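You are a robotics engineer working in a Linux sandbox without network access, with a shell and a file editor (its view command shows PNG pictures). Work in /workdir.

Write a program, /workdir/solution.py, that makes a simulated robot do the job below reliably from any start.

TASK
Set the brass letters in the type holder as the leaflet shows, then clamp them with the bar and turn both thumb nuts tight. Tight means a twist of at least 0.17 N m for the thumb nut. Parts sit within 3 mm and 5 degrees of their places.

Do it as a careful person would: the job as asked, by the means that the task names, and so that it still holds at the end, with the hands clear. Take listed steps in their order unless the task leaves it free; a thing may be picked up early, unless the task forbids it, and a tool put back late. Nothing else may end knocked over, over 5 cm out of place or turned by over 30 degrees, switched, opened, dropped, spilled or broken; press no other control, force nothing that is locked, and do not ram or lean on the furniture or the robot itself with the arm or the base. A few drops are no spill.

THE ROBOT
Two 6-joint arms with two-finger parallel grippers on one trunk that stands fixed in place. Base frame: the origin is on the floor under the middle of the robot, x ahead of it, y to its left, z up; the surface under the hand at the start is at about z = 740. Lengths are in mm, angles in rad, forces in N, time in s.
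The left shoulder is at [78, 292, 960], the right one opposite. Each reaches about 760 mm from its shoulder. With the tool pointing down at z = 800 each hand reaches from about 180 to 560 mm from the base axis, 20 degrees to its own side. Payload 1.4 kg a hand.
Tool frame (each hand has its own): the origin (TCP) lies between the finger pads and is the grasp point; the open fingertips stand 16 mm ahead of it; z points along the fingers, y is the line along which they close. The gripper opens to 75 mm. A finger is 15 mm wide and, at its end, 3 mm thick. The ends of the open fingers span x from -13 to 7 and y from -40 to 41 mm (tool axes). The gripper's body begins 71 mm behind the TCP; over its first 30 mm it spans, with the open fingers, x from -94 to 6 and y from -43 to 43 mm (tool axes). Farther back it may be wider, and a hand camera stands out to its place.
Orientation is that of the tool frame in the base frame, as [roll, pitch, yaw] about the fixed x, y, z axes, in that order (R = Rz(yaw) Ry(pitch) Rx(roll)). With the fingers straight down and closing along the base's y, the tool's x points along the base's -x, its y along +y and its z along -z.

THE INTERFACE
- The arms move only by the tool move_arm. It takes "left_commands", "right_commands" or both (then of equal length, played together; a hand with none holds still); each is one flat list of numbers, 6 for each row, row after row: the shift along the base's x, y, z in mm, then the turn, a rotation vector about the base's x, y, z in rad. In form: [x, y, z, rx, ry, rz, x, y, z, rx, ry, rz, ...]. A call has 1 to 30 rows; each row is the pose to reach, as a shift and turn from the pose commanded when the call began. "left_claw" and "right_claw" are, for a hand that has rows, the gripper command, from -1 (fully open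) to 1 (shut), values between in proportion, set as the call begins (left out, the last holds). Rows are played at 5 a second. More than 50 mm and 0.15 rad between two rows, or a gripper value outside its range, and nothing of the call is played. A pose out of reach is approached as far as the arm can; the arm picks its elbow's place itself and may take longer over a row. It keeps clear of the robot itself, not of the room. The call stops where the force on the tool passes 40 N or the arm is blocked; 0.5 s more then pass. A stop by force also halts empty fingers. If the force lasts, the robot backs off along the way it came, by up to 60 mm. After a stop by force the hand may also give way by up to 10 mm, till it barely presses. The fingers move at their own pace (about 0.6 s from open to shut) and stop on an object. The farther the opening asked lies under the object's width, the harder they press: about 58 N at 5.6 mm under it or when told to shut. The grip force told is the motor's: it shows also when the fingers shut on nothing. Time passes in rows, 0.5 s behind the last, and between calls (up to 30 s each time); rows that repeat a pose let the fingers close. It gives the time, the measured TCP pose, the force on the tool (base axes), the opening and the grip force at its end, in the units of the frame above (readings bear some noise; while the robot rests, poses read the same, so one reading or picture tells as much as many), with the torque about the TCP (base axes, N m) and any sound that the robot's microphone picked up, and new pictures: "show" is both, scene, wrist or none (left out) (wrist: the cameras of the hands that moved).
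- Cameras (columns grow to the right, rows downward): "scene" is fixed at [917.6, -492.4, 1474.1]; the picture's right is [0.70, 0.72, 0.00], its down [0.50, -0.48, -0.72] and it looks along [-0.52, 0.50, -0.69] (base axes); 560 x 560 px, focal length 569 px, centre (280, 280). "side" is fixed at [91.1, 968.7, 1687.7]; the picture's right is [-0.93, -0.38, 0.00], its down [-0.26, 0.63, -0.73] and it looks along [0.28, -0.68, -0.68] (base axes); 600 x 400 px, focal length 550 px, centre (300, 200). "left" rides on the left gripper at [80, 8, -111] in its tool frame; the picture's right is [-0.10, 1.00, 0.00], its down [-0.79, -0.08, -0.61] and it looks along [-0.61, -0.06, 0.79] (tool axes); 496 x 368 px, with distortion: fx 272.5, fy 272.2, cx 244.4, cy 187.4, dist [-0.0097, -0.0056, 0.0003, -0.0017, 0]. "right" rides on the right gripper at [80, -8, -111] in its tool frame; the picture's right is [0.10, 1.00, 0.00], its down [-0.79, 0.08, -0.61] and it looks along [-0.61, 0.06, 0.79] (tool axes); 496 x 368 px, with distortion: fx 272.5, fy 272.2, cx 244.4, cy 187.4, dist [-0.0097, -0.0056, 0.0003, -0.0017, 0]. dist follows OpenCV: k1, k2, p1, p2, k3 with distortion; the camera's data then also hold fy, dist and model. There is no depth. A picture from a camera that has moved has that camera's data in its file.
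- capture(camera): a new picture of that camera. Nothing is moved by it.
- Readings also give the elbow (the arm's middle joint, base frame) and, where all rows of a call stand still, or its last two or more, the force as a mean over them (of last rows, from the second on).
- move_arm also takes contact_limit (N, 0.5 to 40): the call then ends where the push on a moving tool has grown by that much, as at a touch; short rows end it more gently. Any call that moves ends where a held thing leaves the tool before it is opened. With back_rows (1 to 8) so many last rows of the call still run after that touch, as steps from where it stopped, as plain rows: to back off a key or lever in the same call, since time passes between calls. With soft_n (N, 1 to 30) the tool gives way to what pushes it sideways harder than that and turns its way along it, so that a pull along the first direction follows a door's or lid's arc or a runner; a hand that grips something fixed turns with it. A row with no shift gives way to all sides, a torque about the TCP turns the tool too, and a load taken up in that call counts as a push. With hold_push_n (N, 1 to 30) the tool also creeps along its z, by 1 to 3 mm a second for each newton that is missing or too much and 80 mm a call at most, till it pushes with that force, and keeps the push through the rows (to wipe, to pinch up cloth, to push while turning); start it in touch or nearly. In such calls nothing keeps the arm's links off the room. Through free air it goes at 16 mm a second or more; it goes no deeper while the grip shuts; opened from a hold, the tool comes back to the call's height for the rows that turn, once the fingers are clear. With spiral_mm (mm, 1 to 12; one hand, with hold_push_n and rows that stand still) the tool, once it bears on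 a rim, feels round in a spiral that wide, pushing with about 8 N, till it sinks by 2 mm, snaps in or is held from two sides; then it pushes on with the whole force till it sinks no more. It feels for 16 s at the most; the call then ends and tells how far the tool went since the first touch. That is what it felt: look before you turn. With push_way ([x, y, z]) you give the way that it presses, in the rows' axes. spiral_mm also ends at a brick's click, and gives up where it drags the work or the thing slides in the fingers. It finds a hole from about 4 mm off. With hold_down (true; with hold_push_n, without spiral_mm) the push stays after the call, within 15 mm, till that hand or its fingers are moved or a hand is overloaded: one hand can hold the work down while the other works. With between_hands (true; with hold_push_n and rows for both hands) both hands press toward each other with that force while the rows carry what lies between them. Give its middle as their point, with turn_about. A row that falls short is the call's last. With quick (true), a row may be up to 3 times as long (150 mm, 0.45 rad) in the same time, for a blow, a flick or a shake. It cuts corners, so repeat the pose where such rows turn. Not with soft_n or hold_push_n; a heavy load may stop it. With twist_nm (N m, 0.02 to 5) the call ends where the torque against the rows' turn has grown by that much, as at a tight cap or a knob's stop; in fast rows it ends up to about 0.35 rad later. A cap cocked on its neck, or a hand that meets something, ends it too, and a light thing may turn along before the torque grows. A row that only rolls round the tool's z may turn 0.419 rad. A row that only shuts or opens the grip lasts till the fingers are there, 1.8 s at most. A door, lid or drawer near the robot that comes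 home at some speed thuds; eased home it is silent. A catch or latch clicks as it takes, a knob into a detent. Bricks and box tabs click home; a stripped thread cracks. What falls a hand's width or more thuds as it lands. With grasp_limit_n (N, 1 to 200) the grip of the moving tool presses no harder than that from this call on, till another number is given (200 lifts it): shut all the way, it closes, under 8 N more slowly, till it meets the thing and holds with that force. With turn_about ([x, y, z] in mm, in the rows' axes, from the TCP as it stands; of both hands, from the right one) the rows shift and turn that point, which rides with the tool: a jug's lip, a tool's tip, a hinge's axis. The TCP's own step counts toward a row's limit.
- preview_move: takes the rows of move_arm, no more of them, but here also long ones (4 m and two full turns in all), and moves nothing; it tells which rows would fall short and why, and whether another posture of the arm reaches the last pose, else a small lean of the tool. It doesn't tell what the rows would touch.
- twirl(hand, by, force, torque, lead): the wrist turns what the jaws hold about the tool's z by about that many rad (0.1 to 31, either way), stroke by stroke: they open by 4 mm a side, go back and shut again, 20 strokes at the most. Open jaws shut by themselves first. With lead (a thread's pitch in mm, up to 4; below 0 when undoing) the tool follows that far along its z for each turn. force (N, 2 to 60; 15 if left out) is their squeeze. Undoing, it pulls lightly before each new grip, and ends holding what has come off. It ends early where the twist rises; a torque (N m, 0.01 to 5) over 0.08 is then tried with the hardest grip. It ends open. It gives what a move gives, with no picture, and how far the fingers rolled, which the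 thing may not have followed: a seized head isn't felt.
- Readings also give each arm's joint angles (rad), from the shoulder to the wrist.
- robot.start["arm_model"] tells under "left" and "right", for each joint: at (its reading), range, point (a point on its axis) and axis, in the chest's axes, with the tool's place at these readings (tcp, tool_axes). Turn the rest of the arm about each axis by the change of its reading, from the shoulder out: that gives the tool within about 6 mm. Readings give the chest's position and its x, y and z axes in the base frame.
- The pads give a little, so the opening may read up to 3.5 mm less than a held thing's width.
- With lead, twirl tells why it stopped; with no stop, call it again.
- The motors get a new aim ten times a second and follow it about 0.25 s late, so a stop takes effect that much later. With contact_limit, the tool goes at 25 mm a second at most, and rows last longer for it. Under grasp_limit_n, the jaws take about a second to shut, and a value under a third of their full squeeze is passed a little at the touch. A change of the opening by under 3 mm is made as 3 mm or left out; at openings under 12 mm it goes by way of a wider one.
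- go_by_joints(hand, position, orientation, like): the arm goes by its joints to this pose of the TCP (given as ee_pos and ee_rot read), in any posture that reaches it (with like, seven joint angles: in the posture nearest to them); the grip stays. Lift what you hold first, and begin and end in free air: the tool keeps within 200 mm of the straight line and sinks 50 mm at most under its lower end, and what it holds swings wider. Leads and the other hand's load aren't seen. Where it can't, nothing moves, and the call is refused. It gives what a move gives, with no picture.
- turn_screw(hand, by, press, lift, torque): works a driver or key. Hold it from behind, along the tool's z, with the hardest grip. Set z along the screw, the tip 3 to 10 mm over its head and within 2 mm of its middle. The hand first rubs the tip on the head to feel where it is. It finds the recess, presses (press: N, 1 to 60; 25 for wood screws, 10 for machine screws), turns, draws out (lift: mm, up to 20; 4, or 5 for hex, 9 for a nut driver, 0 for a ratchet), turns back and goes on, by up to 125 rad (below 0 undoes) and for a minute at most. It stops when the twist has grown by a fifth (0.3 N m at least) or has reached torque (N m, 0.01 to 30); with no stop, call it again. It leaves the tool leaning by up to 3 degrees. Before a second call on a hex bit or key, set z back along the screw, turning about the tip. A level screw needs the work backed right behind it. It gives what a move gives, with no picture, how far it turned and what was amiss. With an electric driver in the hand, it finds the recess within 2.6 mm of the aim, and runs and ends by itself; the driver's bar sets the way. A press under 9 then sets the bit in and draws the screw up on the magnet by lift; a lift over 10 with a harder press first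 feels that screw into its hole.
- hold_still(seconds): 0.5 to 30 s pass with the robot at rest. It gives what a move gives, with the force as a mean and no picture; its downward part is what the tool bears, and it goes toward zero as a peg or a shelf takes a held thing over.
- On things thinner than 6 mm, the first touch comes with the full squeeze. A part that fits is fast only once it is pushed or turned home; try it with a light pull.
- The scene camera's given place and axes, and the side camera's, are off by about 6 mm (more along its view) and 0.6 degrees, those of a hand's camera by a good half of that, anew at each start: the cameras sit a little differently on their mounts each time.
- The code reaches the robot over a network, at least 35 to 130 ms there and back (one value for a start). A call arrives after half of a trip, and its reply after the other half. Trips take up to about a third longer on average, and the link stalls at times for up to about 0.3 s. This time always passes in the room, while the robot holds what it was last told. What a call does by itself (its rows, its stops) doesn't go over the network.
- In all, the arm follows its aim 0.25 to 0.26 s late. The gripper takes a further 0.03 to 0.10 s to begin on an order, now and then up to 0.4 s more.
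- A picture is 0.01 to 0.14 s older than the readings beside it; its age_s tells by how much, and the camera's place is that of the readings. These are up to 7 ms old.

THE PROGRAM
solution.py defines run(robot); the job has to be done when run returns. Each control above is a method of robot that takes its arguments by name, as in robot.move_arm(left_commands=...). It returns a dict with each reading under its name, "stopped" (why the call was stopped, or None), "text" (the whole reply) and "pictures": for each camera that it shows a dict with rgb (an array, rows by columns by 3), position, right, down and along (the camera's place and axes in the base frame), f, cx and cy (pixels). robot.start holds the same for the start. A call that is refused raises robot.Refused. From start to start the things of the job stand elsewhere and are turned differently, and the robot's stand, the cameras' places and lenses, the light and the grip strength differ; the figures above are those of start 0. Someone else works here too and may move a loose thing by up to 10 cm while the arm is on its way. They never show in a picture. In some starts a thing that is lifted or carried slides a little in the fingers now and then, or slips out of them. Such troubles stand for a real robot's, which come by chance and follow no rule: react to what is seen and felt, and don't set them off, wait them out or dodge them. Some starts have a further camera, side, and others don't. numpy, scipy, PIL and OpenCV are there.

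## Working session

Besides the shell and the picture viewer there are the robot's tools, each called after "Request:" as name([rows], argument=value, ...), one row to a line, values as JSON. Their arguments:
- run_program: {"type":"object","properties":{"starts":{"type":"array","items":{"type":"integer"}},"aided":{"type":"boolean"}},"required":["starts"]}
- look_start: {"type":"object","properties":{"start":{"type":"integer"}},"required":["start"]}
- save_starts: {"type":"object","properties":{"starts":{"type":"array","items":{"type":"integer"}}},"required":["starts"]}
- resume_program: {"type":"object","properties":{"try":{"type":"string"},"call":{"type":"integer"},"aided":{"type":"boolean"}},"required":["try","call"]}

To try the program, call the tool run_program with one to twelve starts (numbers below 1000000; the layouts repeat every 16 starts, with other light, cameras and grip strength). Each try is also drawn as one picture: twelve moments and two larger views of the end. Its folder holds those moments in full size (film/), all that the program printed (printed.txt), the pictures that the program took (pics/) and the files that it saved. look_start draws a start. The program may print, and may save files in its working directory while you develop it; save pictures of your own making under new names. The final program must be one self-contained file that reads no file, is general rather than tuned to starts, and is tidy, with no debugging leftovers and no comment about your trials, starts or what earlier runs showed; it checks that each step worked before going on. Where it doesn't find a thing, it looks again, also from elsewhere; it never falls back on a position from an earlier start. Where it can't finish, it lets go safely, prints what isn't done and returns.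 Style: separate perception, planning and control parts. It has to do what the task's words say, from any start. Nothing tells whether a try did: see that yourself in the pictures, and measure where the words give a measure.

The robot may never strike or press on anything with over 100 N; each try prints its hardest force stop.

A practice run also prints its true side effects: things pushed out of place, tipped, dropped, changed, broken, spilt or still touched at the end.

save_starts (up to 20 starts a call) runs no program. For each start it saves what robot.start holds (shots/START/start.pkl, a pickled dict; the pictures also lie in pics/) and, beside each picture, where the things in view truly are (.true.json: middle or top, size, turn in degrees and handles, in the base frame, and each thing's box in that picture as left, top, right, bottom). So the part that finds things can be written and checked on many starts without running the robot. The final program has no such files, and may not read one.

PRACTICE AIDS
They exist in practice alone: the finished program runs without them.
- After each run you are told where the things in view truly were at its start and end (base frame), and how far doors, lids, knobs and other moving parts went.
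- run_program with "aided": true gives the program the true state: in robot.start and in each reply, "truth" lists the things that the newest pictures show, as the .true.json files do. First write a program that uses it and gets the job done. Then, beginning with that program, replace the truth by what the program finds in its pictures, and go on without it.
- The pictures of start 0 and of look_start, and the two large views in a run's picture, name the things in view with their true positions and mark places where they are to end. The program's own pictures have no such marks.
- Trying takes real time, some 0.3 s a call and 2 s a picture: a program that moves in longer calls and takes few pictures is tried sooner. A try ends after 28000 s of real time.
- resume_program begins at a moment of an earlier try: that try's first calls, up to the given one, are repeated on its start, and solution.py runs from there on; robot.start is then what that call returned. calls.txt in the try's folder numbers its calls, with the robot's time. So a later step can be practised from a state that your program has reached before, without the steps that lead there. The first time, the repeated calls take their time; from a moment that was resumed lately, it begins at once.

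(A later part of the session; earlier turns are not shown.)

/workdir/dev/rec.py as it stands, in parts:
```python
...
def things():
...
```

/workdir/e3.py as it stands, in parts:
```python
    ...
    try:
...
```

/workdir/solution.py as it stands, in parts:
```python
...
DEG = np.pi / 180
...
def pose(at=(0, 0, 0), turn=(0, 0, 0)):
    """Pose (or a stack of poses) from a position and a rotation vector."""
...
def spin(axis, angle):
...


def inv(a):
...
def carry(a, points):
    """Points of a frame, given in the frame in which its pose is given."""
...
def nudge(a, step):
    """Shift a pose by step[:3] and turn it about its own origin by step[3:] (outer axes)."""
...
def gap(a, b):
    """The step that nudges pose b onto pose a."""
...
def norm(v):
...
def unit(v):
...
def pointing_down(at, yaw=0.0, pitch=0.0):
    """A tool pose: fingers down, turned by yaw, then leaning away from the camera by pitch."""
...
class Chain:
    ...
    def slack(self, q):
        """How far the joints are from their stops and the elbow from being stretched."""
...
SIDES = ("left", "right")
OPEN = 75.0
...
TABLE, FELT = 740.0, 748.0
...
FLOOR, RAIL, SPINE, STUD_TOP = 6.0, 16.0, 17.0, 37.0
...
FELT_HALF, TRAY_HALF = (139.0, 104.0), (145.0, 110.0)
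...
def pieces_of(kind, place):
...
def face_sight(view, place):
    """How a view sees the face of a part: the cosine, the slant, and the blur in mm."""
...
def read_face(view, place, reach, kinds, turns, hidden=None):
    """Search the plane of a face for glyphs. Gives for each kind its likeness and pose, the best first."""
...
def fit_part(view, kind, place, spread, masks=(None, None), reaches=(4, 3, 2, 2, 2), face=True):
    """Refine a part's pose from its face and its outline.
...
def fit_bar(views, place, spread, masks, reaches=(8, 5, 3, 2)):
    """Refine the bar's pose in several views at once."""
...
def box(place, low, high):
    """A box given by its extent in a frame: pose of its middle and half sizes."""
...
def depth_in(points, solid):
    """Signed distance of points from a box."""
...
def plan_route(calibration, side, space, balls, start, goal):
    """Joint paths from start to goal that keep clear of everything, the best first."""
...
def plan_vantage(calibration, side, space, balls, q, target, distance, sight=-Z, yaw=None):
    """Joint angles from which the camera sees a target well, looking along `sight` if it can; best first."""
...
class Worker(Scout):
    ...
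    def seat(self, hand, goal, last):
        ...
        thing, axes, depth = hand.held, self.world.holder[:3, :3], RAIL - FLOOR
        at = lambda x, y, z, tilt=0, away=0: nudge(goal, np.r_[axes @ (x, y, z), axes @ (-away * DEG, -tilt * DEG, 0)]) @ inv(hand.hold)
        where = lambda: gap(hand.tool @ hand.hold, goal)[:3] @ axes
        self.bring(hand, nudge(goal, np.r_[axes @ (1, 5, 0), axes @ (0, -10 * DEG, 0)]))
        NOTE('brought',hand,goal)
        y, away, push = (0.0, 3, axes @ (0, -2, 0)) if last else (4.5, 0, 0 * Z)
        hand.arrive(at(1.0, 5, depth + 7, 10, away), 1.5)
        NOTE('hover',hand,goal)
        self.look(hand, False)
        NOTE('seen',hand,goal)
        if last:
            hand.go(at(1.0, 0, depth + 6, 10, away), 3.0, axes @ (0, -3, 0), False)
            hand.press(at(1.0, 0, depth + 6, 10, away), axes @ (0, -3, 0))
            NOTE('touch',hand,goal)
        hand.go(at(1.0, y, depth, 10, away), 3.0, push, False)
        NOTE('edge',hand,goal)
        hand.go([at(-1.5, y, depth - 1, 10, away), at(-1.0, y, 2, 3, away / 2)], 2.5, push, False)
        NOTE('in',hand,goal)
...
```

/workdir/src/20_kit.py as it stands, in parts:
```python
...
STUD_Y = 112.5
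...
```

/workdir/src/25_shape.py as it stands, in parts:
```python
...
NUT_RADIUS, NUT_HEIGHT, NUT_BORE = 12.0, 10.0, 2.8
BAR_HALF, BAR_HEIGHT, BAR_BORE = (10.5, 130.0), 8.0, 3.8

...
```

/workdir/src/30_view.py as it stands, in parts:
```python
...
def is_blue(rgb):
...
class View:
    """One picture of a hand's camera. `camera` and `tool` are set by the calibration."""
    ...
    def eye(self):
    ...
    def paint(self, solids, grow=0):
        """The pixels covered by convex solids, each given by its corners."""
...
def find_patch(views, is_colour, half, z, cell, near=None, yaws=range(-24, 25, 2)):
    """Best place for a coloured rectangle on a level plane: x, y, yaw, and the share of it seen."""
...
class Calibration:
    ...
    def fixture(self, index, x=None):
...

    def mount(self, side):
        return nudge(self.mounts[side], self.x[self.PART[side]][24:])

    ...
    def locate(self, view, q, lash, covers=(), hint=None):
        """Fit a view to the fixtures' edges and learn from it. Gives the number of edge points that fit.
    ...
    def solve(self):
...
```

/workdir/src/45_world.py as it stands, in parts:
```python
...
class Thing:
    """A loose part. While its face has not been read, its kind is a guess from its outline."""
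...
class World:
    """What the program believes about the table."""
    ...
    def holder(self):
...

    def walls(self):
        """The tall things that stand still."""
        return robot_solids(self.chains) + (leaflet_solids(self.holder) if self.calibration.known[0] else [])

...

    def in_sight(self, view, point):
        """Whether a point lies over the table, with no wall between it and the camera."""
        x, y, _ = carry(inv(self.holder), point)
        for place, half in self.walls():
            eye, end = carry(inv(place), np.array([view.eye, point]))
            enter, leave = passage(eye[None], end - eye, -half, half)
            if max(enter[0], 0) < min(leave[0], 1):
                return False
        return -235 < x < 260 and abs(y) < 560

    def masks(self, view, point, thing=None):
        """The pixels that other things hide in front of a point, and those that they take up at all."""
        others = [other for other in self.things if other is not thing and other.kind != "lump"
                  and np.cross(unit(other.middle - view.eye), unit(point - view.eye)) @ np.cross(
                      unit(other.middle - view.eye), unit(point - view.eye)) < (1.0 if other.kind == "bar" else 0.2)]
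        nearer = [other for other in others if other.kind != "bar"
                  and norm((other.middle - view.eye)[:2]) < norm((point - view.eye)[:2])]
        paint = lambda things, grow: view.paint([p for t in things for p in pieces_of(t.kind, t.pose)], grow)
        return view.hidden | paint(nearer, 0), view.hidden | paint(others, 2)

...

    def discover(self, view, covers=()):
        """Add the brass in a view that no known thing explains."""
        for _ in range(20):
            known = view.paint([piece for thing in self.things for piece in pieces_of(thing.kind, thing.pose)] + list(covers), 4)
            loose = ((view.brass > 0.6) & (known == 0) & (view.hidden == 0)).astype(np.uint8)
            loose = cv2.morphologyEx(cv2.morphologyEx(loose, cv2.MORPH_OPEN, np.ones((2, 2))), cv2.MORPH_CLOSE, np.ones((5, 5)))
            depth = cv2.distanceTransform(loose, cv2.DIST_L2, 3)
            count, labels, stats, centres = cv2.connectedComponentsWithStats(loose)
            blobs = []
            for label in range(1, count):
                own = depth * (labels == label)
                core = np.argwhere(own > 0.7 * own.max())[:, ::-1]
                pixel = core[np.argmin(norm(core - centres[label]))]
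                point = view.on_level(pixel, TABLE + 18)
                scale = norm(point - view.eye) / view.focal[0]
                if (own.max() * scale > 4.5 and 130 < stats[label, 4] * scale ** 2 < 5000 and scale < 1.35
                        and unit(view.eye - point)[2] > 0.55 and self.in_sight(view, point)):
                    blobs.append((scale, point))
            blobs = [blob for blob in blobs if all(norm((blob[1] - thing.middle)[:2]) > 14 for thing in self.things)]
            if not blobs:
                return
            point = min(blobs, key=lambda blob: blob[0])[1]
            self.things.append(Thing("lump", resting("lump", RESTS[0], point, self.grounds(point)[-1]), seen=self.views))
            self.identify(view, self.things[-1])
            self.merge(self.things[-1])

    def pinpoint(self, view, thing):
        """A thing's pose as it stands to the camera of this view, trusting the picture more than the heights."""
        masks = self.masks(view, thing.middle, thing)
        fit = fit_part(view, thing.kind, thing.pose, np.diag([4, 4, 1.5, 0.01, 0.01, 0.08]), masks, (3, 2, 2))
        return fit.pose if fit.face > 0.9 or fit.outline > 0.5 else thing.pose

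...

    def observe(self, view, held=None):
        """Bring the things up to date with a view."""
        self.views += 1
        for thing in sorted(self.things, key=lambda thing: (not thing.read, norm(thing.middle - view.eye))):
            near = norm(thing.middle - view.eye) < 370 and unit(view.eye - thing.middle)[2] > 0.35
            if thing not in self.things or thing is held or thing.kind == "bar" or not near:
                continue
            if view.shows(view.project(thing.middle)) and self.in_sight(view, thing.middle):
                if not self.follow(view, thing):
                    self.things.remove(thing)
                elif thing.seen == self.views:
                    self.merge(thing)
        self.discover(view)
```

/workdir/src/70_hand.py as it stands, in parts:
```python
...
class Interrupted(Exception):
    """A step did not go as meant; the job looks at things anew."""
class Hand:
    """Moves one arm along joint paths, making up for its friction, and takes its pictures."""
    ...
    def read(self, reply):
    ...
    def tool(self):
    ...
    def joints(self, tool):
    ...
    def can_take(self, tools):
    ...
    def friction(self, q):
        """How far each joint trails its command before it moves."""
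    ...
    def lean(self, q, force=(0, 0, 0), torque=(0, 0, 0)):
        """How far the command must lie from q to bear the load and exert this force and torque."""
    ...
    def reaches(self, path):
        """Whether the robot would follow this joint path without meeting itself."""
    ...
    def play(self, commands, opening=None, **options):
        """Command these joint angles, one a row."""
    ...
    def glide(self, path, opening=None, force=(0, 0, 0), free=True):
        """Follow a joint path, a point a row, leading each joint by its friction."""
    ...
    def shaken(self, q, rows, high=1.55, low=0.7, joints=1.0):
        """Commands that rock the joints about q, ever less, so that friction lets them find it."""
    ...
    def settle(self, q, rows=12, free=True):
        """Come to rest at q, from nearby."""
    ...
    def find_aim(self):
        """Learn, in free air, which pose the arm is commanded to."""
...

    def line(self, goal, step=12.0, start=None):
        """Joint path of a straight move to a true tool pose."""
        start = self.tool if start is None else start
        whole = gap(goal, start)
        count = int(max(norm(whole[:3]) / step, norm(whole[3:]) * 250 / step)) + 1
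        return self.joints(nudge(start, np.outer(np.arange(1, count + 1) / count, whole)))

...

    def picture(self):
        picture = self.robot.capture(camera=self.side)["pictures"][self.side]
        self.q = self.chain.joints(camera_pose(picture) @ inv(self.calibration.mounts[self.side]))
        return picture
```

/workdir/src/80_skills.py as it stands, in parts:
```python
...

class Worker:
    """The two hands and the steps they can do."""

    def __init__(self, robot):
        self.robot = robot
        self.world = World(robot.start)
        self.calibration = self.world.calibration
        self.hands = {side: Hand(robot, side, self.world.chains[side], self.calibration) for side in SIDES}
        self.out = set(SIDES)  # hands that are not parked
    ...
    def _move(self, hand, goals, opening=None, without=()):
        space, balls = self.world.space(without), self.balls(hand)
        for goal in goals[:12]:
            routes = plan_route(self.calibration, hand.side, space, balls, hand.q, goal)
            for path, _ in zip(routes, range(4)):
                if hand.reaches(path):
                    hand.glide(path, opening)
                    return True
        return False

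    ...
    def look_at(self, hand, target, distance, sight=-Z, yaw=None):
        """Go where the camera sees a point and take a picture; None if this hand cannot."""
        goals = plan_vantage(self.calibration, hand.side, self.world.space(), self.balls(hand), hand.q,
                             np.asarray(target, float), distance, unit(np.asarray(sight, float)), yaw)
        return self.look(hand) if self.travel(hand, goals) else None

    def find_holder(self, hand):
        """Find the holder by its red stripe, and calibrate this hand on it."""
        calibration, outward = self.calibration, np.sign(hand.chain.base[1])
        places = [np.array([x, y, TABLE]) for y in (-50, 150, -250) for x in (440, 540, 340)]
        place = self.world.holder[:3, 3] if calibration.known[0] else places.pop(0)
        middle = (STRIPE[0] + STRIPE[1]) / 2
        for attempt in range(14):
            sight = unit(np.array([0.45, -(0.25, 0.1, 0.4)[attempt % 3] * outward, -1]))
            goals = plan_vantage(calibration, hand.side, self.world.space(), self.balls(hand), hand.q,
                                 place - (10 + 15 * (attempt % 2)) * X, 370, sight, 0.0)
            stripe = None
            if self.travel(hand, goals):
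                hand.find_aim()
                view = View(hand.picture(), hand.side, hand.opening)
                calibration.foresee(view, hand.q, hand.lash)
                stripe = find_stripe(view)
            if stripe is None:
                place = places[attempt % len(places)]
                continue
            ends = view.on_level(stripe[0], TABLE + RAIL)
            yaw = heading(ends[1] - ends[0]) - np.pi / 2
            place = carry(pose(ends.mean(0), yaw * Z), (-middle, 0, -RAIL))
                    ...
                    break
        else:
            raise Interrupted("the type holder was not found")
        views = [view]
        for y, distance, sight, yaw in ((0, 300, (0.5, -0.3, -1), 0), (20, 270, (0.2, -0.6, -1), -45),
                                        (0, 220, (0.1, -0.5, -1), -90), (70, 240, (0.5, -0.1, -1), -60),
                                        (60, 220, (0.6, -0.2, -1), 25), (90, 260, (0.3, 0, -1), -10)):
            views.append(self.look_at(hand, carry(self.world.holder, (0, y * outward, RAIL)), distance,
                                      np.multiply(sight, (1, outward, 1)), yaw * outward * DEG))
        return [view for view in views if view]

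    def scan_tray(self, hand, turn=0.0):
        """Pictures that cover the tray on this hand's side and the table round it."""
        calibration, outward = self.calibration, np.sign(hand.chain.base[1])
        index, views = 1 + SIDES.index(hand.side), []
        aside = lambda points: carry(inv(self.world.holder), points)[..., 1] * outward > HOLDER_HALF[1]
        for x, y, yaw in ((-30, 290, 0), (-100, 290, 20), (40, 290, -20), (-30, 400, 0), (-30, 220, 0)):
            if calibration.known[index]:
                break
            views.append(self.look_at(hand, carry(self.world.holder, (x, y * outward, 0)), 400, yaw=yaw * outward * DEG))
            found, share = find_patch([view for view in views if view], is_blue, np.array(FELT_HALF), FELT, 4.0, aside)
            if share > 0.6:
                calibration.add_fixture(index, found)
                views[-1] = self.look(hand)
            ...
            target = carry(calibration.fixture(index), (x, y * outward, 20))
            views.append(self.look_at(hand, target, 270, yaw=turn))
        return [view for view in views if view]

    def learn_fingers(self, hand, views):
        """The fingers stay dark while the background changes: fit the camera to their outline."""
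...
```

```bash
cd /workdir && cat > dev/ed.py <<'E'
def sub(p,a,b,n=1):
    p='/workdir/'+p;s=open(p).read()
    if s.count(a)<1 or (n and s.count(a)!=n):print('FAILED sub',p,repr(a[:70]),s.count(a));return
    open(p,'w').write(s.replace(a,b))
def between(p,a,b,new):
    p='/workdir/'+p;s=open(p).read()
    try:i=s.index(a);j=s.index(b,i+1) if b else len(s)
    except ValueError:print('FAILED between',p,a,b);return
    open(p,'w').write(s[:i]+new+s[j:])
E
python - <<'E'
exec(open('/workdir/dev/ed.py').read())
sub('src/25_shape.py','BAR_HALF, BAR_HEIGHT, BAR_BORE =','WEIGHTS = dict(nut=0.4, bar=3.3)\nBAR_HALF, BAR_HEIGHT, BAR_BORE =')
between('src/70_hand.py','    def line(','    def picture','''    def line(self, goals, step=12.0):
        """Joint path of straight moves through true tool poses."""
        start, tools = self.tool, []
        for goal in np.reshape(goals, (-1, 4, 4)):
            whole = gap(goal, start)
            count = int(max(norm(whole[:3]) / step, norm(whole[3:]) * 250 / step)) + 1
            tools.append(nudge(start, np.outer(np.arange(1, count + 1) / count, whole)))
            start = goal
        if not self.can_take(np.concatenate(tools)):
            raise Interrupted(f"the {self.side} arm does not reach that far")
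        return self.joints(np.concatenate(tools))

    def go(self, goals, step=12.0, force=(0, 0, 0), free=True):
        self.glide(self.line(goals, step), force=force, free=free)

    def arrive(self, goal, within):
        """Go to a pose in free air and come to rest close to it."""
        self.go(goal)
        for rows in (8, 14):
            error = gap(goal, self.tool)
            if norm(error[:3]) + 20 * norm(error[3:]) > within:
                self.settle(self.joints(goal), rows)

    def press(self, goal, force, rows=8, high=1.3):
        """Bear on what is in the way at a pose, with a force, shaking off the joints' friction."""
        q = self.line(goal)[-1]
        self.play(self.shaken(q + self.lean(q, force), rows, high))

    def relax(self):
        """Stop bearing on anything."""
        self.play([self.q + self.lean(self.q)] * 2)

    def grip(self, opening, force=200.0, rows=2):
        """Open or shut the fingers while the arm holds still."""
        self.read(self.robot.move_arm(**{f"{self.side}_commands": [0.0] * 6 * rows, "grasp_limit_n": force,
                                         f"{self.side}_claw": float(np.clip(1 - 2 * opening / OPEN, -1, 1))}))

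''')
sub('src/45_world.py','''    def in_sight(self''','''    def on_table(self, points):
        local = (points - self.holder[:3, 3]) @ self.holder[:3, :3]
        behind = (local[..., 0] > 146) & (abs(local[..., 1] + 38) < 215)
        return (local[..., 0] > -235) & (local[..., 0] < 260) & (abs(local[..., 1]) < 560) & ~behind

    def in_sight(self''')
sub('src/45_world.py','''        x, y, _ = carry(inv(self.holder), point)
''','')
sub('src/45_world.py','        return -235 < x < 260 and abs(y) < 560','        return bool(self.on_table(point))')
sub('src/45_world.py','''    def pinpoint(self''','''    def find_bar(self, views):
        """Search views for a bright strip with the bar's outline."""
        steel = lambda rgb: np.minimum(rgb.min(-1), 170) / 170 * ~is_blue(rgb)
        on_tray = lambda points: (abs(carry(inv(self.calibration.fixture(2)), points)[..., :2]) < TRAY_HALF).all(-1)
        for near, height in ((on_tray, FELT + 8), (self.on_table, FELT), (self.on_table, TABLE + RAIL + 12)):
            tried = []
            for _ in range(3):
                fresh = lambda points: near(points) & np.all([depth_in(points, solid) > 0 for solid in tried], 0)
                found, _ = find_patch(views, steel, np.array(BAR_HALF), height + BAR_HEIGHT, 3.0, fresh, range(0, 180, 3))
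                place = pose((*found[:2], height), found[2] * Z)
                fit = fit_bar(views, place, self.bar_spread(place, 3.0), [view.hidden for view in views], (12, 8, 5, 3, 2))
                if fit.outline > 0.66:
                    self.things = [thing for thing in self.things if thing.kind != "bar"] + [Thing("bar", fit.pose, True)]
                    return self.things[-1]
                tried.append(box(place, (-25, -160, -50), (25, 160, 50)))
        return None

    @staticmethod
    def bar_spread(place, scale):
        return np.kron(np.eye(2), place[:3, :3]) * [3, 3, 2, 0.01, 0.001, 0.02] * scale

    def find_held(self, view, thing):
        """Where a held part sits between the fingers; None if it does not show."""
        spread = np.kron(np.eye(2), view.tool[:3, :3]) * [4, 0.3, 2.5, 0.008, 0.1, 0.008]
        if thing.kind == "bar":
            fit = fit_bar([view], thing.pose, spread, [view.hidden])
            return fit if fit.outline > 0.5 else None
        masks, starts = (view.hidden, view.hidden), [thing.pose]
        if face_sight(view, thing.pose)[0] > 0.35:
            starts.append(read_face(view, thing.pose, 9, (thing.kind,), [0], view.hidden)[0][2])
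        fits = [fit_part(view, thing.kind, start, spread, masks, (8, 5, 3, 2, 2)) for start in starts]
        fit = max(fits, key=lambda fit: np.nan_to_num(fit.face) + 0.1 * np.nan_to_num(fit.outline))
        return fit if fit.face > 0.88 or (fit.outline > 0.4 and not fit.face < 0.7) else None

    def pinpoint(self''')
sub('src/45_world.py','''        others = [other for other in self.things if other is not thing and other.kind != "lump"
                  and np.cross(unit(other.middle - view.eye), unit(point - view.eye)) @ np.cross(
                      unit(other.middle - view.eye), unit(point - view.eye)) < (1.0 if other.kind == "bar" else 0.2)]''','''        others = [other for other in self.things if other is not thing and other.kind != "lump"
                  and (other.kind == "bar" or unit(other.middle - view.eye) @ unit(point - view.eye) > 0.9)]''')
sub('src/45_world.py','def discover(self, view, covers=()):','def discover(self, view):')
sub('src/45_world.py','view.paint([piece for thing in self.things for piece in pieces_of(thing.kind, thing.pose)] + list(covers), 4)','view.paint(self.pieces(), 4)')
sub('src/45_world.py','''    def walls(self):''','''    def pieces(self):
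        return [piece for thing in self.things for piece in pieces_of(thing.kind, thing.pose)]

    def walls(self):''')
sub('src/45_world.py','def observe(self, view, held=None):','def observe(self, view):')
sub('src/45_world.py','if thing not in self.things or thing is held or thing.kind','if thing not in self.things or thing.kind')
sub('src/30_view.py','''    def mount(self, side):''','''    def anchor(self):
        """From now on the holder stays where it is thought to be, and all else is told relative to it."""
        self.prior[60:63, 60:63] += np.diag([1e4, 1e4, 1e8])
        self.expected[60:63] = self.x[60:63]
        self.solve()

    def mount(self, side):''')
between('src/80_skills.py','class Worker','    def find_holder','''class Scout:
    """Moves the hands about the table, one at a time, and looks at things with them."""

    def __init__(self, robot):
        self.robot = robot
        self.world = World(robot.start)
        self.calibration = self.world.calibration
        self.hands = {side: Hand(robot, side, self.world.chains[side], self.calibration) for side in SIDES}
        self.out = set(SIDES)  # hands that are not parked

    def travel(self, hand, goals, opening=None):
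        """Go to the first of these joint goals that has a clear route. Tells whether one had."""
        if len(goals):
            for side in self.out - {hand.side}:
                self.park(self.hands[side])
            self.out.add(hand.side)
        return self._move(hand, goals, opening)

    def _move(self, hand, goals, opening=None):
        space, balls = self.world.space(), hand.balls(opening)
        for goal in goals[:12]:
            routes = plan_route(self.calibration, hand.side, space, balls, hand.q, goal)
            for path, _ in zip(routes, range(4)):
                if hand.reaches(path):
                    hand.bias = np.eye(4)
                    hand.glide(path, opening)
                    hand.find_aim()
                    return True
        return False

    def travel_to(self, hand, tool, opening=None):
        goal = self.calibration.joints(hand.side, tool)
        if not (hand.chain.slack(goal) > 0.025 and self.travel(hand, [goal], opening)):
            raise Interrupted(f"the {hand.side} arm finds no way there")

    def park(self, hand):
        outward = np.sign(hand.chain.base[1])
        rests = [pointing_down((290, y * outward, 960), turn * outward) for y, turn in ((420, 0.4), (480, 0.7))]
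        if not self._move(hand, hand.chain.joints(np.array(rests)), OPEN):
            raise Interrupted(f"the {hand.side} arm finds no way to its rest")
        self.out.discard(hand.side)

    def look(self, hand, observe=True):
        """Take a picture, and learn from it where the hand, what it holds and the things round it are."""
        view, held = View(hand.picture(), hand.side, hand.opening), hand.held
        covers = self.world.pieces() + (pieces_of(held.kind, hand.tool @ hand.hold) if held else [])
        view.support = self.calibration.locate(view, hand.q, hand.lash, covers)
        hand.bias = view.tool @ inv(self.calibration.tool(hand.side, hand.q, hand.lash))
        if held:
            held.pose = view.tool @ hand.hold
            view.held = self.world.find_held(view, held)
            if view.held:
                held.pose, hand.hold = view.held.pose, inv(view.tool) @ view.held.pose
            view.hidden |= view.paint(pieces_of(held.kind, held.pose), 4 if view.held else 16)
        if observe:
            self.world.observe(view)
        return view

    def look_at(self, hand, target, distance, sight=-Z, yaw=None, observe=True):
        """Go where the camera sees a point and take a picture; None if this hand cannot."""
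        goals = plan_vantage(self.calibration, hand.side, self.world.space(), hand.balls(OPEN), hand.q,
                             np.asarray(target, float), distance, unit(np.asarray(sight, float)), yaw)
        return self.look(hand, observe) if self.travel(hand, goals, OPEN) else None

    def nearest_hands(self, point):
        return sorted(self.hands.values(), key=lambda hand: norm(hand.chain.base - point) - 60 * (hand.side in self.out))

    def peek(self, point, distance, sight=-Z, yaw=None):
        """Look at a point with whichever hand can."""
        views = (self.look_at(hand, point, distance + more, sight, yaw) for more in (0, 60) for hand in self.nearest_hands(point))
        return next(filter(None, views), None)

    def inspect(self, thing):
        """Have one more close look at a thing whose face is unread: from above, or at one of its ends."""
        thing.looks += 1
        normal = thing.pose[:3, 2] * (1, 1, 0)
        if norm(normal) < 0.5:
            normal = carry(spin(Z, 2.1 * thing.looks), -X) * (thing.looks > 1)
        elif thing.looks % 2 == 0:
            normal = -normal
        self.peek(thing.middle, 170, -normal - 0.9 * Z)

    def survey(self):
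        """Calibrate both hands, find the fixtures and go over the trays."""
        for side in SIDES[::-1]:
            self.learn_fingers(self.hands[side], self.find_holder(self.hands[side]))
        self.calibration.anchor()
        for side in SIDES:
            views = self.scan_tray(self.hands[side])
            if side == "right":
                self.world.find_bar(views)
            for view in views[::-1]:
                self.world.observe(view)
            for _ in range(3):
                for thing in [thing for thing in self.world.things if not thing.read]:
                    if thing in self.world.things and not thing.read and thing.looks < 3:
                        self.inspect(thing)

''')
f='src/80_skills.py'
sub(f,'self.balls(hand)','hand.balls()')
sub(f,'''            if self.travel(hand, goals):
                hand.find_aim()
''','''            if self.travel(hand, goals):
''')
sub(f,'yaw * outward * DEG))\n        return','yaw * outward * DEG, False))\n        return')
sub(f,'yaw=yaw * outward * DEG))','-Z, yaw * outward * DEG, False))')
sub(f,'self.look(hand)\n        if not calibration.known','self.look(hand, False)\n        if not calibration.known')
sub(f,'target, 270, yaw=turn))','target, 270, -Z, 0.0, False))')
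sub(f,'def scan_tray(self, hand, turn=0.0)','def scan_tray(self, hand)')
E
cat > build.sh <<'E'
#!/bin/bash
# build.sh [experiment.py]  -> solution.py
cd /workdir; cat src/[1-9]*.py $@ > solution.py; python - <<'P'
import runpy,ast,builtins
g=runpy.run_path('solution.py');t=ast.parse(open('solution.py').read())
stored={n.id for n in ast.walk(t) if isinstance(n,ast.Name) and isinstance(n.ctx,ast.Store)}|{a.arg for a in ast.walk(t) if isinstance(a,ast.arg)}|{n.name for n in ast.walk(t) if isinstance(n,(ast.FunctionDef,ast.ExceptHandler))}
print('built; undefined:',{n.id for n in ast.walk(t) if isinstance(n,ast.Name)}-stored-set(g)-set(dir(builtins)))
P
E
./build.sh dev/rec.py e3.py
```

```text
built; undefined: set()
```

Request:
run_program(starts=[3,7,2])

```text
start 3: the program ran to its end; ended at 460 s after 271 calls; force stops 0; side effects: none; picture: runs/017_start3/film.png
truly, at the start (base frame, mm): type holder middle [380.0, -5.0, 758.0], turned -90.0 degrees; letter o block middle [421.0, 327.0, 763.0], turned 94.0 degrees; letter r block middle [398.0, 227.0, 763.0], turned 38.0 degrees; letter r block middle [256.0, -435.0, 755.0], turned 105.0 degrees; letter a block middle [279.0, 332.0, 763.0], turned -130.0 degrees; letter v block middle [190.0, -242.0, 755.0], turned -13.0 degrees; letter e block middle [542.0, 258.0, 755.0], turned 81.0 degrees; letter l block middle [209.0, 233.0, 763.0], turned -2.0 degrees; letter a block middle [301.0, 267.0, 763.0], turned -64.0 degrees; letter t block middle [192.0, -292.0, 755.0], turned -87.0 degrees; letter e block middle [371.0, 362.0, 763.0], turned 26.0 degrees; letter l block middle [282.0, 217.0, 763.0], turned -89.0 degrees; letter i block middle [307.0, 130.0, 750.0], turned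 4.0 degrees; letter e block middle [448.0, 260.0, 763.0], turned 102.0 degrees; letter r block middle [382.0, -220.0, 763.0], turned -90.0 degrees; clamp bar middle [350.0, -370.0, 760.0], turned 0.0 degrees
truly, at the end (base frame, mm): type holder middle [380.0, -5.0, 758.0], turned -90.0 degrees; letter o block middle [400.0, -65.0, 763.0], turned -90.0 degrees; letter r block middle [400.0, -24.0, 763.0], turned -90.0 degrees; letter r block middle [257.0, 9.0, 755.0], turned -108.0 degrees; letter a block middle [279.0, 332.0, 763.0], turned -130.0 degrees; letter v block middle [190.0, -242.0, 755.0], turned -13.0 degrees; letter e block middle [542.0, 258.0, 755.0], turned 81.0 degrees; letter l block middle [209.0, 233.0, 763.0], turned -2.0 degrees; letter a block middle [400.0, -4.0, 763.0], turned -90.0 degrees; letter t block middle [192.0, -292.0, 755.0], turned -87.0 degrees; letter e block middle [371.0, 362.0, 763.0], turned 26.0 degrees; letter l block middle [282.0, 217.0, 763.0], turned -89.0 degrees; letter i block middle [307.0, 130.0, 750.0], turned 4.0 degrees; letter e block middle [448.0, 260.0, 763.0], turned 102.0 degrees; letter r block middle [400.0, -44.0, 763.0], turned -90.0 degrees; clamp bar middle [350.0, -370.0, 760.0], turned 0.0 degrees
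4  0.1 -0.6 -0.1  0.3  0.2] f0.92 o0.91
   look #54 r t363 n201 jump [-1.2  0.9  0.3]
R left True cost 1.2 w 18.0 from [398.9 215.6 762.8] to [396.7 -35.4 746. ] t363
   look #55 l t378 n59 jump [-0.7 -0.6  0.1]
     opening 17.2
   look #56 l t393 n180 jump [-0.3 -3.  -0.2] held [-1.9 -0.2  1.8  0.2  0.1 -0.2] f0.93 o0.50
     brought  [-1.1  2.  45.4] [-0.  -9.7  0.2] F [-0.4  1.1 -1.3] op 17.2 
     hover    [-0.4  6.5 15.9] [ 0.2 -9.8 -0.2] F [-0.9  0.4 -1.1] op 17.2 
   look #57 l t401 n176 jump [ 1.7 -2.5  0.9] held [ 0.3 -0.1  0.   0.1  0.6  0.1] f0.91 o0.97
     seen     [ 1.4  4.2 16.7] [ 0.7 -9.9 -0.1] F [-0.9  0.4 -1.1] op 17.2 
     edge     [ 0.5  3.1 12.7] [ -0.2 -10.3  -0.2] F [-0.5  0.9 -0.1] op 17.2 
     in       [-1.3  3.   3.9] [-0.4 -3.6 -0.3] F [-0.8  0.7 -1.8] op 17.2 
     slid     [-2.3 -3.4  4.8] [-0.1 -0.3 -0.2] F [-1.2  3.4 -1.4] op 17.2 
     pressed  [-3.  -3.3 -1.3] [-0.1  0.2 -0.1] F [ 0.   2.1 -0.1] op 17.2 
   look #58 l t416 n196 jump [ 1.9 -1.8  0.2]
     final    [ 0.  -1.5  0. ] [-0.   0.  -0.6] F [-0.7  1.  -0.5] op 27.2 (True, array([-0.1, -1.9, -0.5]))
A left True cost 1.2 w 18.0 from [303.6 257.6 762.8] to [397.1 -14.9 746. ] t416
   look #59 l t425 n121 jump [ 0.2 -0.6 -0.3]
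     opening 17.2
   look #60 l t437 n186 jump [ 0.8 -2.5 -0.2] held [ 2.2  0.  -0.5 -0.1 -0.2  0.3] f0.87 o0.49
     brought  [ 2.5  4.7 47.7] [ -0.5 -10.2  -0.1] F [ 0.   0.  -1.8] op 17.2 
     hover    [ 0.7  5.1 16.9] [-0.1 -9.9  0.1] F [-0.1  0.6 -0.9] op 17.2 
   look #61 l t441 n171 jump [ 1.7 -2.3  1. ] held [ 0.5 -0.  -0.2  0.   0.7  0.2] f0.84 o0.92
     seen     [ 2.4  3.2 18. ] [  0.4 -10.    0. ] F [-0.1  0.6 -0.9] op 17.2 
     edge     [ 1.7  2.9 13. ] [ -0.2 -10.1   0. ] F [-0.6 -0.4  0. ] op 17.2 
     in       [-0.4  3.1  5.3] [-0.1 -3.6 -0.2] F [-2.3  1.2 -0.6] op 17.2 
     shake    [-1.   4.1  0.8] [-0.1 -3.1 -0. ] F [ 0.  -0.2 -1.2] op 17.2 
     slid     [-1.5 -2.7  3.9] [-0.2 -0.1 -0. ] F [-1.1  4.  -1.7] op 17.2 
     pressed  [-2.1 -2.6 -0.7] [-0.5  0.1 -0.2] F [-0.4  3.7  0.2] op 17.2 
   look #62 l t460 n194 jump [ 1.1 -1.9  0.1]
     final    [-2.1 -2.6 -0.7] [-0.5  0.1 -0.2] F [-1.7  1.5 -1. ] op 27.2 (False, array([-2.1, -2.6, -0.7]))
L(283,208,763) I?(306,121,750 t96) A(281,324,763) E(450,247,763) E(375,352,763) E(544,244,755) P(217,273,763) L(210,226,763) bar(338,-381,759) nut(250,-301,753) nut(459,-309,763) T(181,-299,755) V(181,-249,755) R(256,0,755) F(347,209,763) T?(398,-16,766 t96)
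459.5 425.199481010437

start 7: the program ran to its end; ended at 320 s after 189 calls; force stops 0; side effects: none; picture: runs/017_start7/film.png
truly, at the start (base frame, mm): type holder middle [430.0, -5.0, 758.0], turned -90.0 degrees; letter o block middle [503.0, 325.0, 763.0], turned 155.0 degrees; letter r block middle [259.0, 225.0, 763.0], turned 160.0 degrees; letter r block middle [498.0, -220.0, 763.0], turned -90.0 degrees; letter a block middle [214.0, 372.0, 750.0], turned -90.0 degrees; letter v block middle [303.0, -220.0, 763.0], turned -90.0 degrees; letter e block middle [531.0, 224.0, 763.0], turned 56.0 degrees; letter l block middle [389.0, 248.0, 763.0], turned -43.0 degrees; letter a block middle [571.0, 308.0, 750.0], turned 87.0 degrees; letter t block middle [368.0, -220.0, 763.0], turned -90.0 degrees; letter e block middle [455.0, 384.0, 763.0], turned -146.0 degrees; letter l block middle [463.0, 287.0, 763.0], turned 177.0 degrees; letter i block middle [390.0, 378.0, 763.0], turned 104.0 degrees; letter e block middle [423.0, 287.0, 763.0], turned 77.0 degrees; letter r block middle [433.0, -220.0, 763.0], turned -90.0 degrees; clamp bar middle [400.0, -370.0, 760.0], turned 0.0 degrees
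truly, at the end (base frame, mm): type holder middle [430.0, -5.0, 758.0], turned -90.0 degrees; letter o block middle [451.0, -65.0, 763.0], turned 90.0 degrees; letter r block middle [259.0, 225.0, 763.0], turned 160.0 degrees; letter r block middle [451.0, -24.0, 763.0], turned -90.0 degrees; letter a block middle [214.0, 372.0, 750.0], turned -90.0 degrees; letter v block middle [303.0, -220.0, 763.0], turned -90.0 degrees; letter e block middle [531.0, 224.0, 763.0], turned 56.0 degrees; letter l block middle [389.0, 248.0, 763.0], turned -43.0 degrees; letter a block middle [571.0, 308.0, 750.0], turned 87.0 degrees; letter t block middle [368.0, -220.0, 763.0], turned -90.0 degrees; letter l block middle [463.0, 287.0, 763.0], turned 177.0 degrees; letter i block middle [390.0, 378.0, 763.0], turned 104.0 degrees; letter e block middle [423.0, 287.0, 763.0], turned 77.0 degrees; letter r block middle [451.0, -44.0, 763.0], turned -90.0 degrees; clamp bar middle [400.0, -370.0, 760.0], turned 0.0 degrees; thumb nut middle [437.0, -257.0, 753.0], turned 176.0 degrees
.2 -0.4] F [0.7 2.6 0.3] op 17.3 
   look #39 l t227 n170 jump [ 1.2  2.7 -1.1]
     final    [ 0.9 -1.7  0. ] [ 0.  -0.   0.5] F [-1.1  0.5  0.4] op 27.2 (True, array([ 1.1, -0.3,  1.1]))
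R right True cost 1.2 w 18.0 from [ 443.3 -222.6  762.8] to [460.9 -46.4 746. ] t227
   look #40 r t241 n130 jump [-0.5  1.2  0.1]
     opening 17.3
   look #41 r t258 n157 jump [-0.3 -0.1  0. ] held [ 0.4 -0.1 -1.3 -0.2 -0.6 -0. ] f0.91 o0.85
     brought  [-1.3  2.2 45.8] [ 0.5 -9.3  0. ] F [ 1.8  1.1 -0.8] op 17.3 
     hover    [-1.   4.3 14.9] [-0.2 -9.6 -0. ] F [-0.3 -0.5 -0.9] op 17.3 
   look #42 r t266 n149 jump [ 0.5 -1.   0.1] held [-0.3  0.   0.3 -0.1 -0.2 -0. ] f0.89 o0.30
     seen     [-0.5  3.7 14.7] [ 0.1 -9.6  0.1] F [-0.3 -0.5 -0.9] op 17.3 
     edge     [ 0.1  4.4 10. ] [ 0.  -9.9 -0. ] F [ 0.  -0.1 -0.6] op 17.3 
     in       [0.1 6.1 3.3] [ 0.  -3.5  0.1] F [ 0.3 -0.5 -1. ] op 17.3 
     slid     [ 0.3 -2.4  2.3] [-0.1 -0.  -0.1] F [-0.3  1.  -1.7] op 17.3 
     pressed  [ 0.6 -2.4  0.4] [-0.4 -0.1 -0. ] F [-1.1  1.7  0.2] op 17.3 
   look #43 r t281 n168 jump [ 0.5 -0.5 -0.1]
     final    [ 0.6 -2.4  0.4] [-0.4 -0.1 -0. ] F [ 0.8  0.1 -0.5] op 27.2 (False, array([ 0.6, -2.4,  0.4]))
R right True cost 1.3 w 18.0 from [ 508.7 -222.8  762.8] to [460.9 -26.4 746. ] t281
   look #44 r t286 n83 jump [-0.6  0.6 -0.6]
     opening 17.3
   look #45 r t301 n167 jump [-0.2  0.5 -0.1] held [ 0.6 -0.1  0.  -0.1 -0.3 -0. ] f0.88 o0.72
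     brought  [ 1.   5.  47.3] [ 0.4 -9.7  0.3] F [-0.2 -0.7 -1.4] op 17.3 
     hover    [ 0.5  5.5 16.6] [ 0.  -9.9  0.1] F [-1.3 -1.9 -1.3] op 17.3 
   look #46 r t305 n158 jump [ 0.6 -1.   0.3] held UNSEEN
     seen     [ 1.1  4.5 16.9] [  0.1 -10.    0.1] F [-1.3 -1.9 -1.3] op 17.3 
     edge     [ 0.9  4.5 10.5] [ -0. -10.  -0.] F [ 0.6 -0.5 -0.7] op 17.3 
     in       [0.2 6.2 2.5] [ 0.2 -3.3  0.1] F [-1.7 -0.9 -1.1] op 17.3 
     slid     [ 0.2 -1.5  2.6] [ 0.   0.  -0.1] F [-1.6  1.6 -1.9] op 17.3 
     pressed  [-0.1 -1.8  0.4] [-0.2 -0.  -0.1] F [-2.6  0.3 -0.3] op 17.3 
   look #47 r t320 n175 jump [ 0.5 -0.6 -0.2]
     final    [-0.1 -1.8  0.4] [-0.2 -0.  -0.1] F [ 1.7  1.2 -0.4] op 27.2 (False, array([-0.1, -1.8,  0.4]))
A no plan
L(398,245,763) F(442,217,763) E(432,284,763) L(472,285,763) I(400,376,763) E(540,225,763) E(464,386,763) T?(580,310,750 t90) P(312,282,763) V?(223,369,750 t96) R(268,221,763) bar(411,-373,759) T(380,-223,763) nut(538,-281,753) V(314,-223,763) lump?(449,-263,761)
320.0 291.70125102996826

start 2: the program ran to its end; ended at 414 s after 242 calls; force stops 0; side effects: none; picture: runs/017_start2/film.png
truly, at the start (base frame, mm): type holder middle [530.0, -5.0, 758.0], turned -90.0 degrees; letter o block middle [382.0, 335.0, 763.0], turned -170.0 degrees; letter r block middle [403.0, 220.0, 763.0], turned -90.0 degrees; letter r block middle [397.0, -459.0, 755.0], turned -74.0 degrees; letter a block middle [586.0, 424.0, 750.0], turned -57.0 degrees; letter v block middle [532.0, -453.0, 755.0], turned 13.0 degrees; letter e block middle [643.0, 297.0, 763.0], turned -98.0 degrees; letter l block middle [573.0, 274.0, 763.0], turned 79.0 degrees; letter a block middle [365.0, 287.0, 763.0], turned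 -179.0 degrees; letter t block middle [467.0, -220.0, 763.0], turned -90.0 degrees; letter e block middle [399.0, 180.0, 763.0], turned 166.0 degrees; letter l block middle [471.0, 250.0, 763.0], turned 120.0 degrees; letter i block middle [473.0, 140.0, 746.0], turned -28.0 degrees; letter e block middle [607.0, 219.0, 763.0], turned 28.0 degrees; letter r block middle [532.0, -220.0, 763.0], turned -90.0 degrees; clamp bar middle [500.0, -370.0, 760.0], turned 0.0 degrees
truly, at the end (base frame, mm): type holder middle [530.0, -5.0, 758.0], turned -90.0 degrees; letter o block middle [551.0, -65.0, 763.0], turned -90.0 degrees; letter r block middle [551.0, -24.0, 763.0], turned -89.0 degrees; letter r block middle [397.0, -459.0, 755.0], turned -74.0 degrees; letter a block middle [586.0, 424.0, 750.0], turned -57.0 degrees; letter v block middle [532.0, -453.0, 755.0], turned 13.0 degrees; letter e block middle [643.0, 297.0, 763.0], turned -98.0 degrees; letter l block middle [573.0, 274.0, 763.0], turned 79.0 degrees; letter a block middle [352.0, 76.0, 755.0], turned -90.0 degrees; letter t block middle [467.0, -220.0, 763.0], turned -90.0 degrees; letter e block middle [399.0, 180.0, 763.0], turned 166.0 degrees; letter l block middle [471.0, 250.0, 763.0], turned 120.0 degrees; letter i block middle [473.0, 140.0, 746.0], turned -28.0 degrees; letter e block middle [607.0, 219.0, 763.0], turned 28.0 degrees; letter r block middle [551.0, -44.0, 763.0], turned -90.0 degrees; clamp bar middle [500.0, -370.0, 760.0], turned 0.0 degrees
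 -0.3]
     opening 17.3
   look #48 r t319 n193 jump [ 0.7  1.6 -1. ] held [ 2.   0.2 -1.7 -0.4 -0.4  0.4] f0.94 o0.77
     brought  [ 2.   0.9 46.6] [ 0.2 -9.3 -0.2] F [-2.4 -0.8 -0.4] op 17.3 
     hover    [ 0.5  4.6 14.1] [-0.1 -9.9  0.1] F [-1.4 -0.3 -1.1] op 17.3 
   look #49 r t327 n196 jump [0.7 2.1 0.2] held [ 0.5 -0.1 -0.9 -0.1 -0.2 -0. ] f0.95 o0.58
     seen     [ 1.2  5.7 14.9] [  0.  -10.    0.1] F [-1.4 -0.3 -1.1] op 17.3 
     edge     [ 0.4  4.8 12. ] [-0.  -9.8  0.3] F [-0.2 -1.5 -1.5] op 17.3 
     in       [0.1 5.5 4.8] [ 0.2 -3.5  0. ] F [-1.  -0.2 -0.8] op 17.3 
     slid     [ 0.5 -4.5  4.1] [-0.7 -0.2 -0.4] F [ 1.4  3.  -1.6] op 17.3 
     pressed  [ 0.3 -4.5  0.3] [-0.6  0.  -0.4] F [-3.3  1.2 -0.5] op 17.3 
   look #50 r t342 n198 jump [ 1.7  1.3 -0.7]
     final    [ 0.3 -4.5  0.3] [-0.6  0.  -0.4] F [-3.7 -0.3  0.5] op 27.3 (False, array([ 0.3, -4.5,  0.3]))
R left True cost 1.8 w 18.0 from [408.2 221.4 762.8] to [551.4 -20.3 746. ] t342
   look #51 l t353 n0 jump [-2.2 -1.   1.5]
     opening 17.3
   look #52 l t365 n175 jump [-1.7 -1.1  0.3] held [ 0.2 -0.1 -2.1  0.1 -2.9  0. ] fnan o0.66
     brought  [-5.3  8.2 42.3] [-2.2 -9.4 -0.4] F [-2.5  0.8 -1.1] op 17.3 
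     hover    [ 0.4  5.8 16. ] [ 0.2 -9.9 -0. ] F [ 0.9  0.  -1.2] op 17.3 
   look #53 l t369 n114 jump [-2.1 -1.3  1.6] held [ 0.1 -0.1 -0.9  0.  -1.  -0. ] fnan o0.57
     seen     [-1.9  5.3 18.2] [-0.8 -9.9 -0.1] F [ 0.9  0.  -1.2] op 17.3 
     edge     [ 1.8  5.  10.4] [  0.1 -10.1  -0. ] F [ 0.8 -0.3 -1.1] op 17.3 
     in       [3.3 5.  1.8] [ 0.3 -4.4 -0.1] F [-2.9  1.2 -1.4] op 17.3 
     slid     [ 0.5 -2.3  4.4] [ 0.4 -0.7 -0.1] F [-2.8  3.8 -1. ] op 17.3 
     pressed  [ 0.6 -1.9  0.3] [-0.4 -0.3 -0.1] F [3.4 1.2 1.3] op 17.3 
   look #54 l t384 n185 jump [-1.5 -1.7  2.6]
     final    [-0.  -2.6  0. ] [0.  0.  1.1] F [ 0.5 -0.3 -0.3] op 27.3 (True, array([-0.2, -2.4,  0. ]))
A left False cost 2.7 w 21.0 from [366.3 291.  762.8] to [355.  80. 740.] t384
   look #55 l t392 n114 jump [-5.4 -0.9 -1.7]
     opening 19.9
   look #56 l t406 n112 jump [-0.8  1.5 -0.5] held [-0.5 -0.2  1.  -0.2  1.9 -0. ] f0.82 o0.94
   look #57 l t414 n117 jump [-0.4 -0.1  0.1]
A no plan
I?(475,145,746 t90) L(473,253,763) F(535,223,763) E(609,222,763) L(575,277,763) E(646,300,763) V?(588,429,751 t90) E(400,184,763) P(404,289,763) bar(513,-367,759) T(468,-216,763) nut(549,-267,753) lump?(641,-247,761) V(530,-450,755) R(394,-456,755) T?(351,81,755 t180)
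414.1 384.18335008621216
```

```bash
cd /workdir
ls runs/017_start3 runs/017_start3/pics | head -30; sed -n 1,12p runs/017_start3/calls.txt | cut -c1-260; ls runs/017_start3/pics | wc -l; cat runs/017_start3/pics/$(ls runs/017_start3/pics | grep json | tail -1); grep -n "capture" t*.py e1.py | head
```

```text
runs/017_start3:
calls.txt
film
film.png
pics
printed.txt
rec.pkl
solution.py

runs/017_start3/pics:
000_left.json
000_left.png
000_right.json
000_right.png
000_scene.json
000_scene.png
000_side.json
000_side.png
009_right.json
009_right.png
012_right.json
012_right.png
016_right.json
016_right.png
019_right.json
019_right.png
023_right.json
023_right.png
026_right.json
026_right.png
1 0.1 s preview_move
2 4.5 s move_arm
3 9.3 s move_arm
4 9.4 s preview_move
5 12.6 s move_arm
6 17.3 s move_arm
7 17.4 s capture
8 18.2 s preview_move
9 20.6 s move_arm
10 20.6 s capture
11 20.8 s preview_move
12 24.2 s move_arm
134
{"position": [411.9, 101.0, 926.3], "right": [0.9952, -0.0978, -0.0059], "down": [-0.062, -0.6753, 0.7349], "along": [-0.0758, -0.731, -0.6781], "f": 272.5, "cx": 244.4, "cy": 187.4, "fy": 272.2, "dist": [-0.0097, -0.0056, 0.0003, -0.0017, 0], "model": "radial", "age_s": 0.047}
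```

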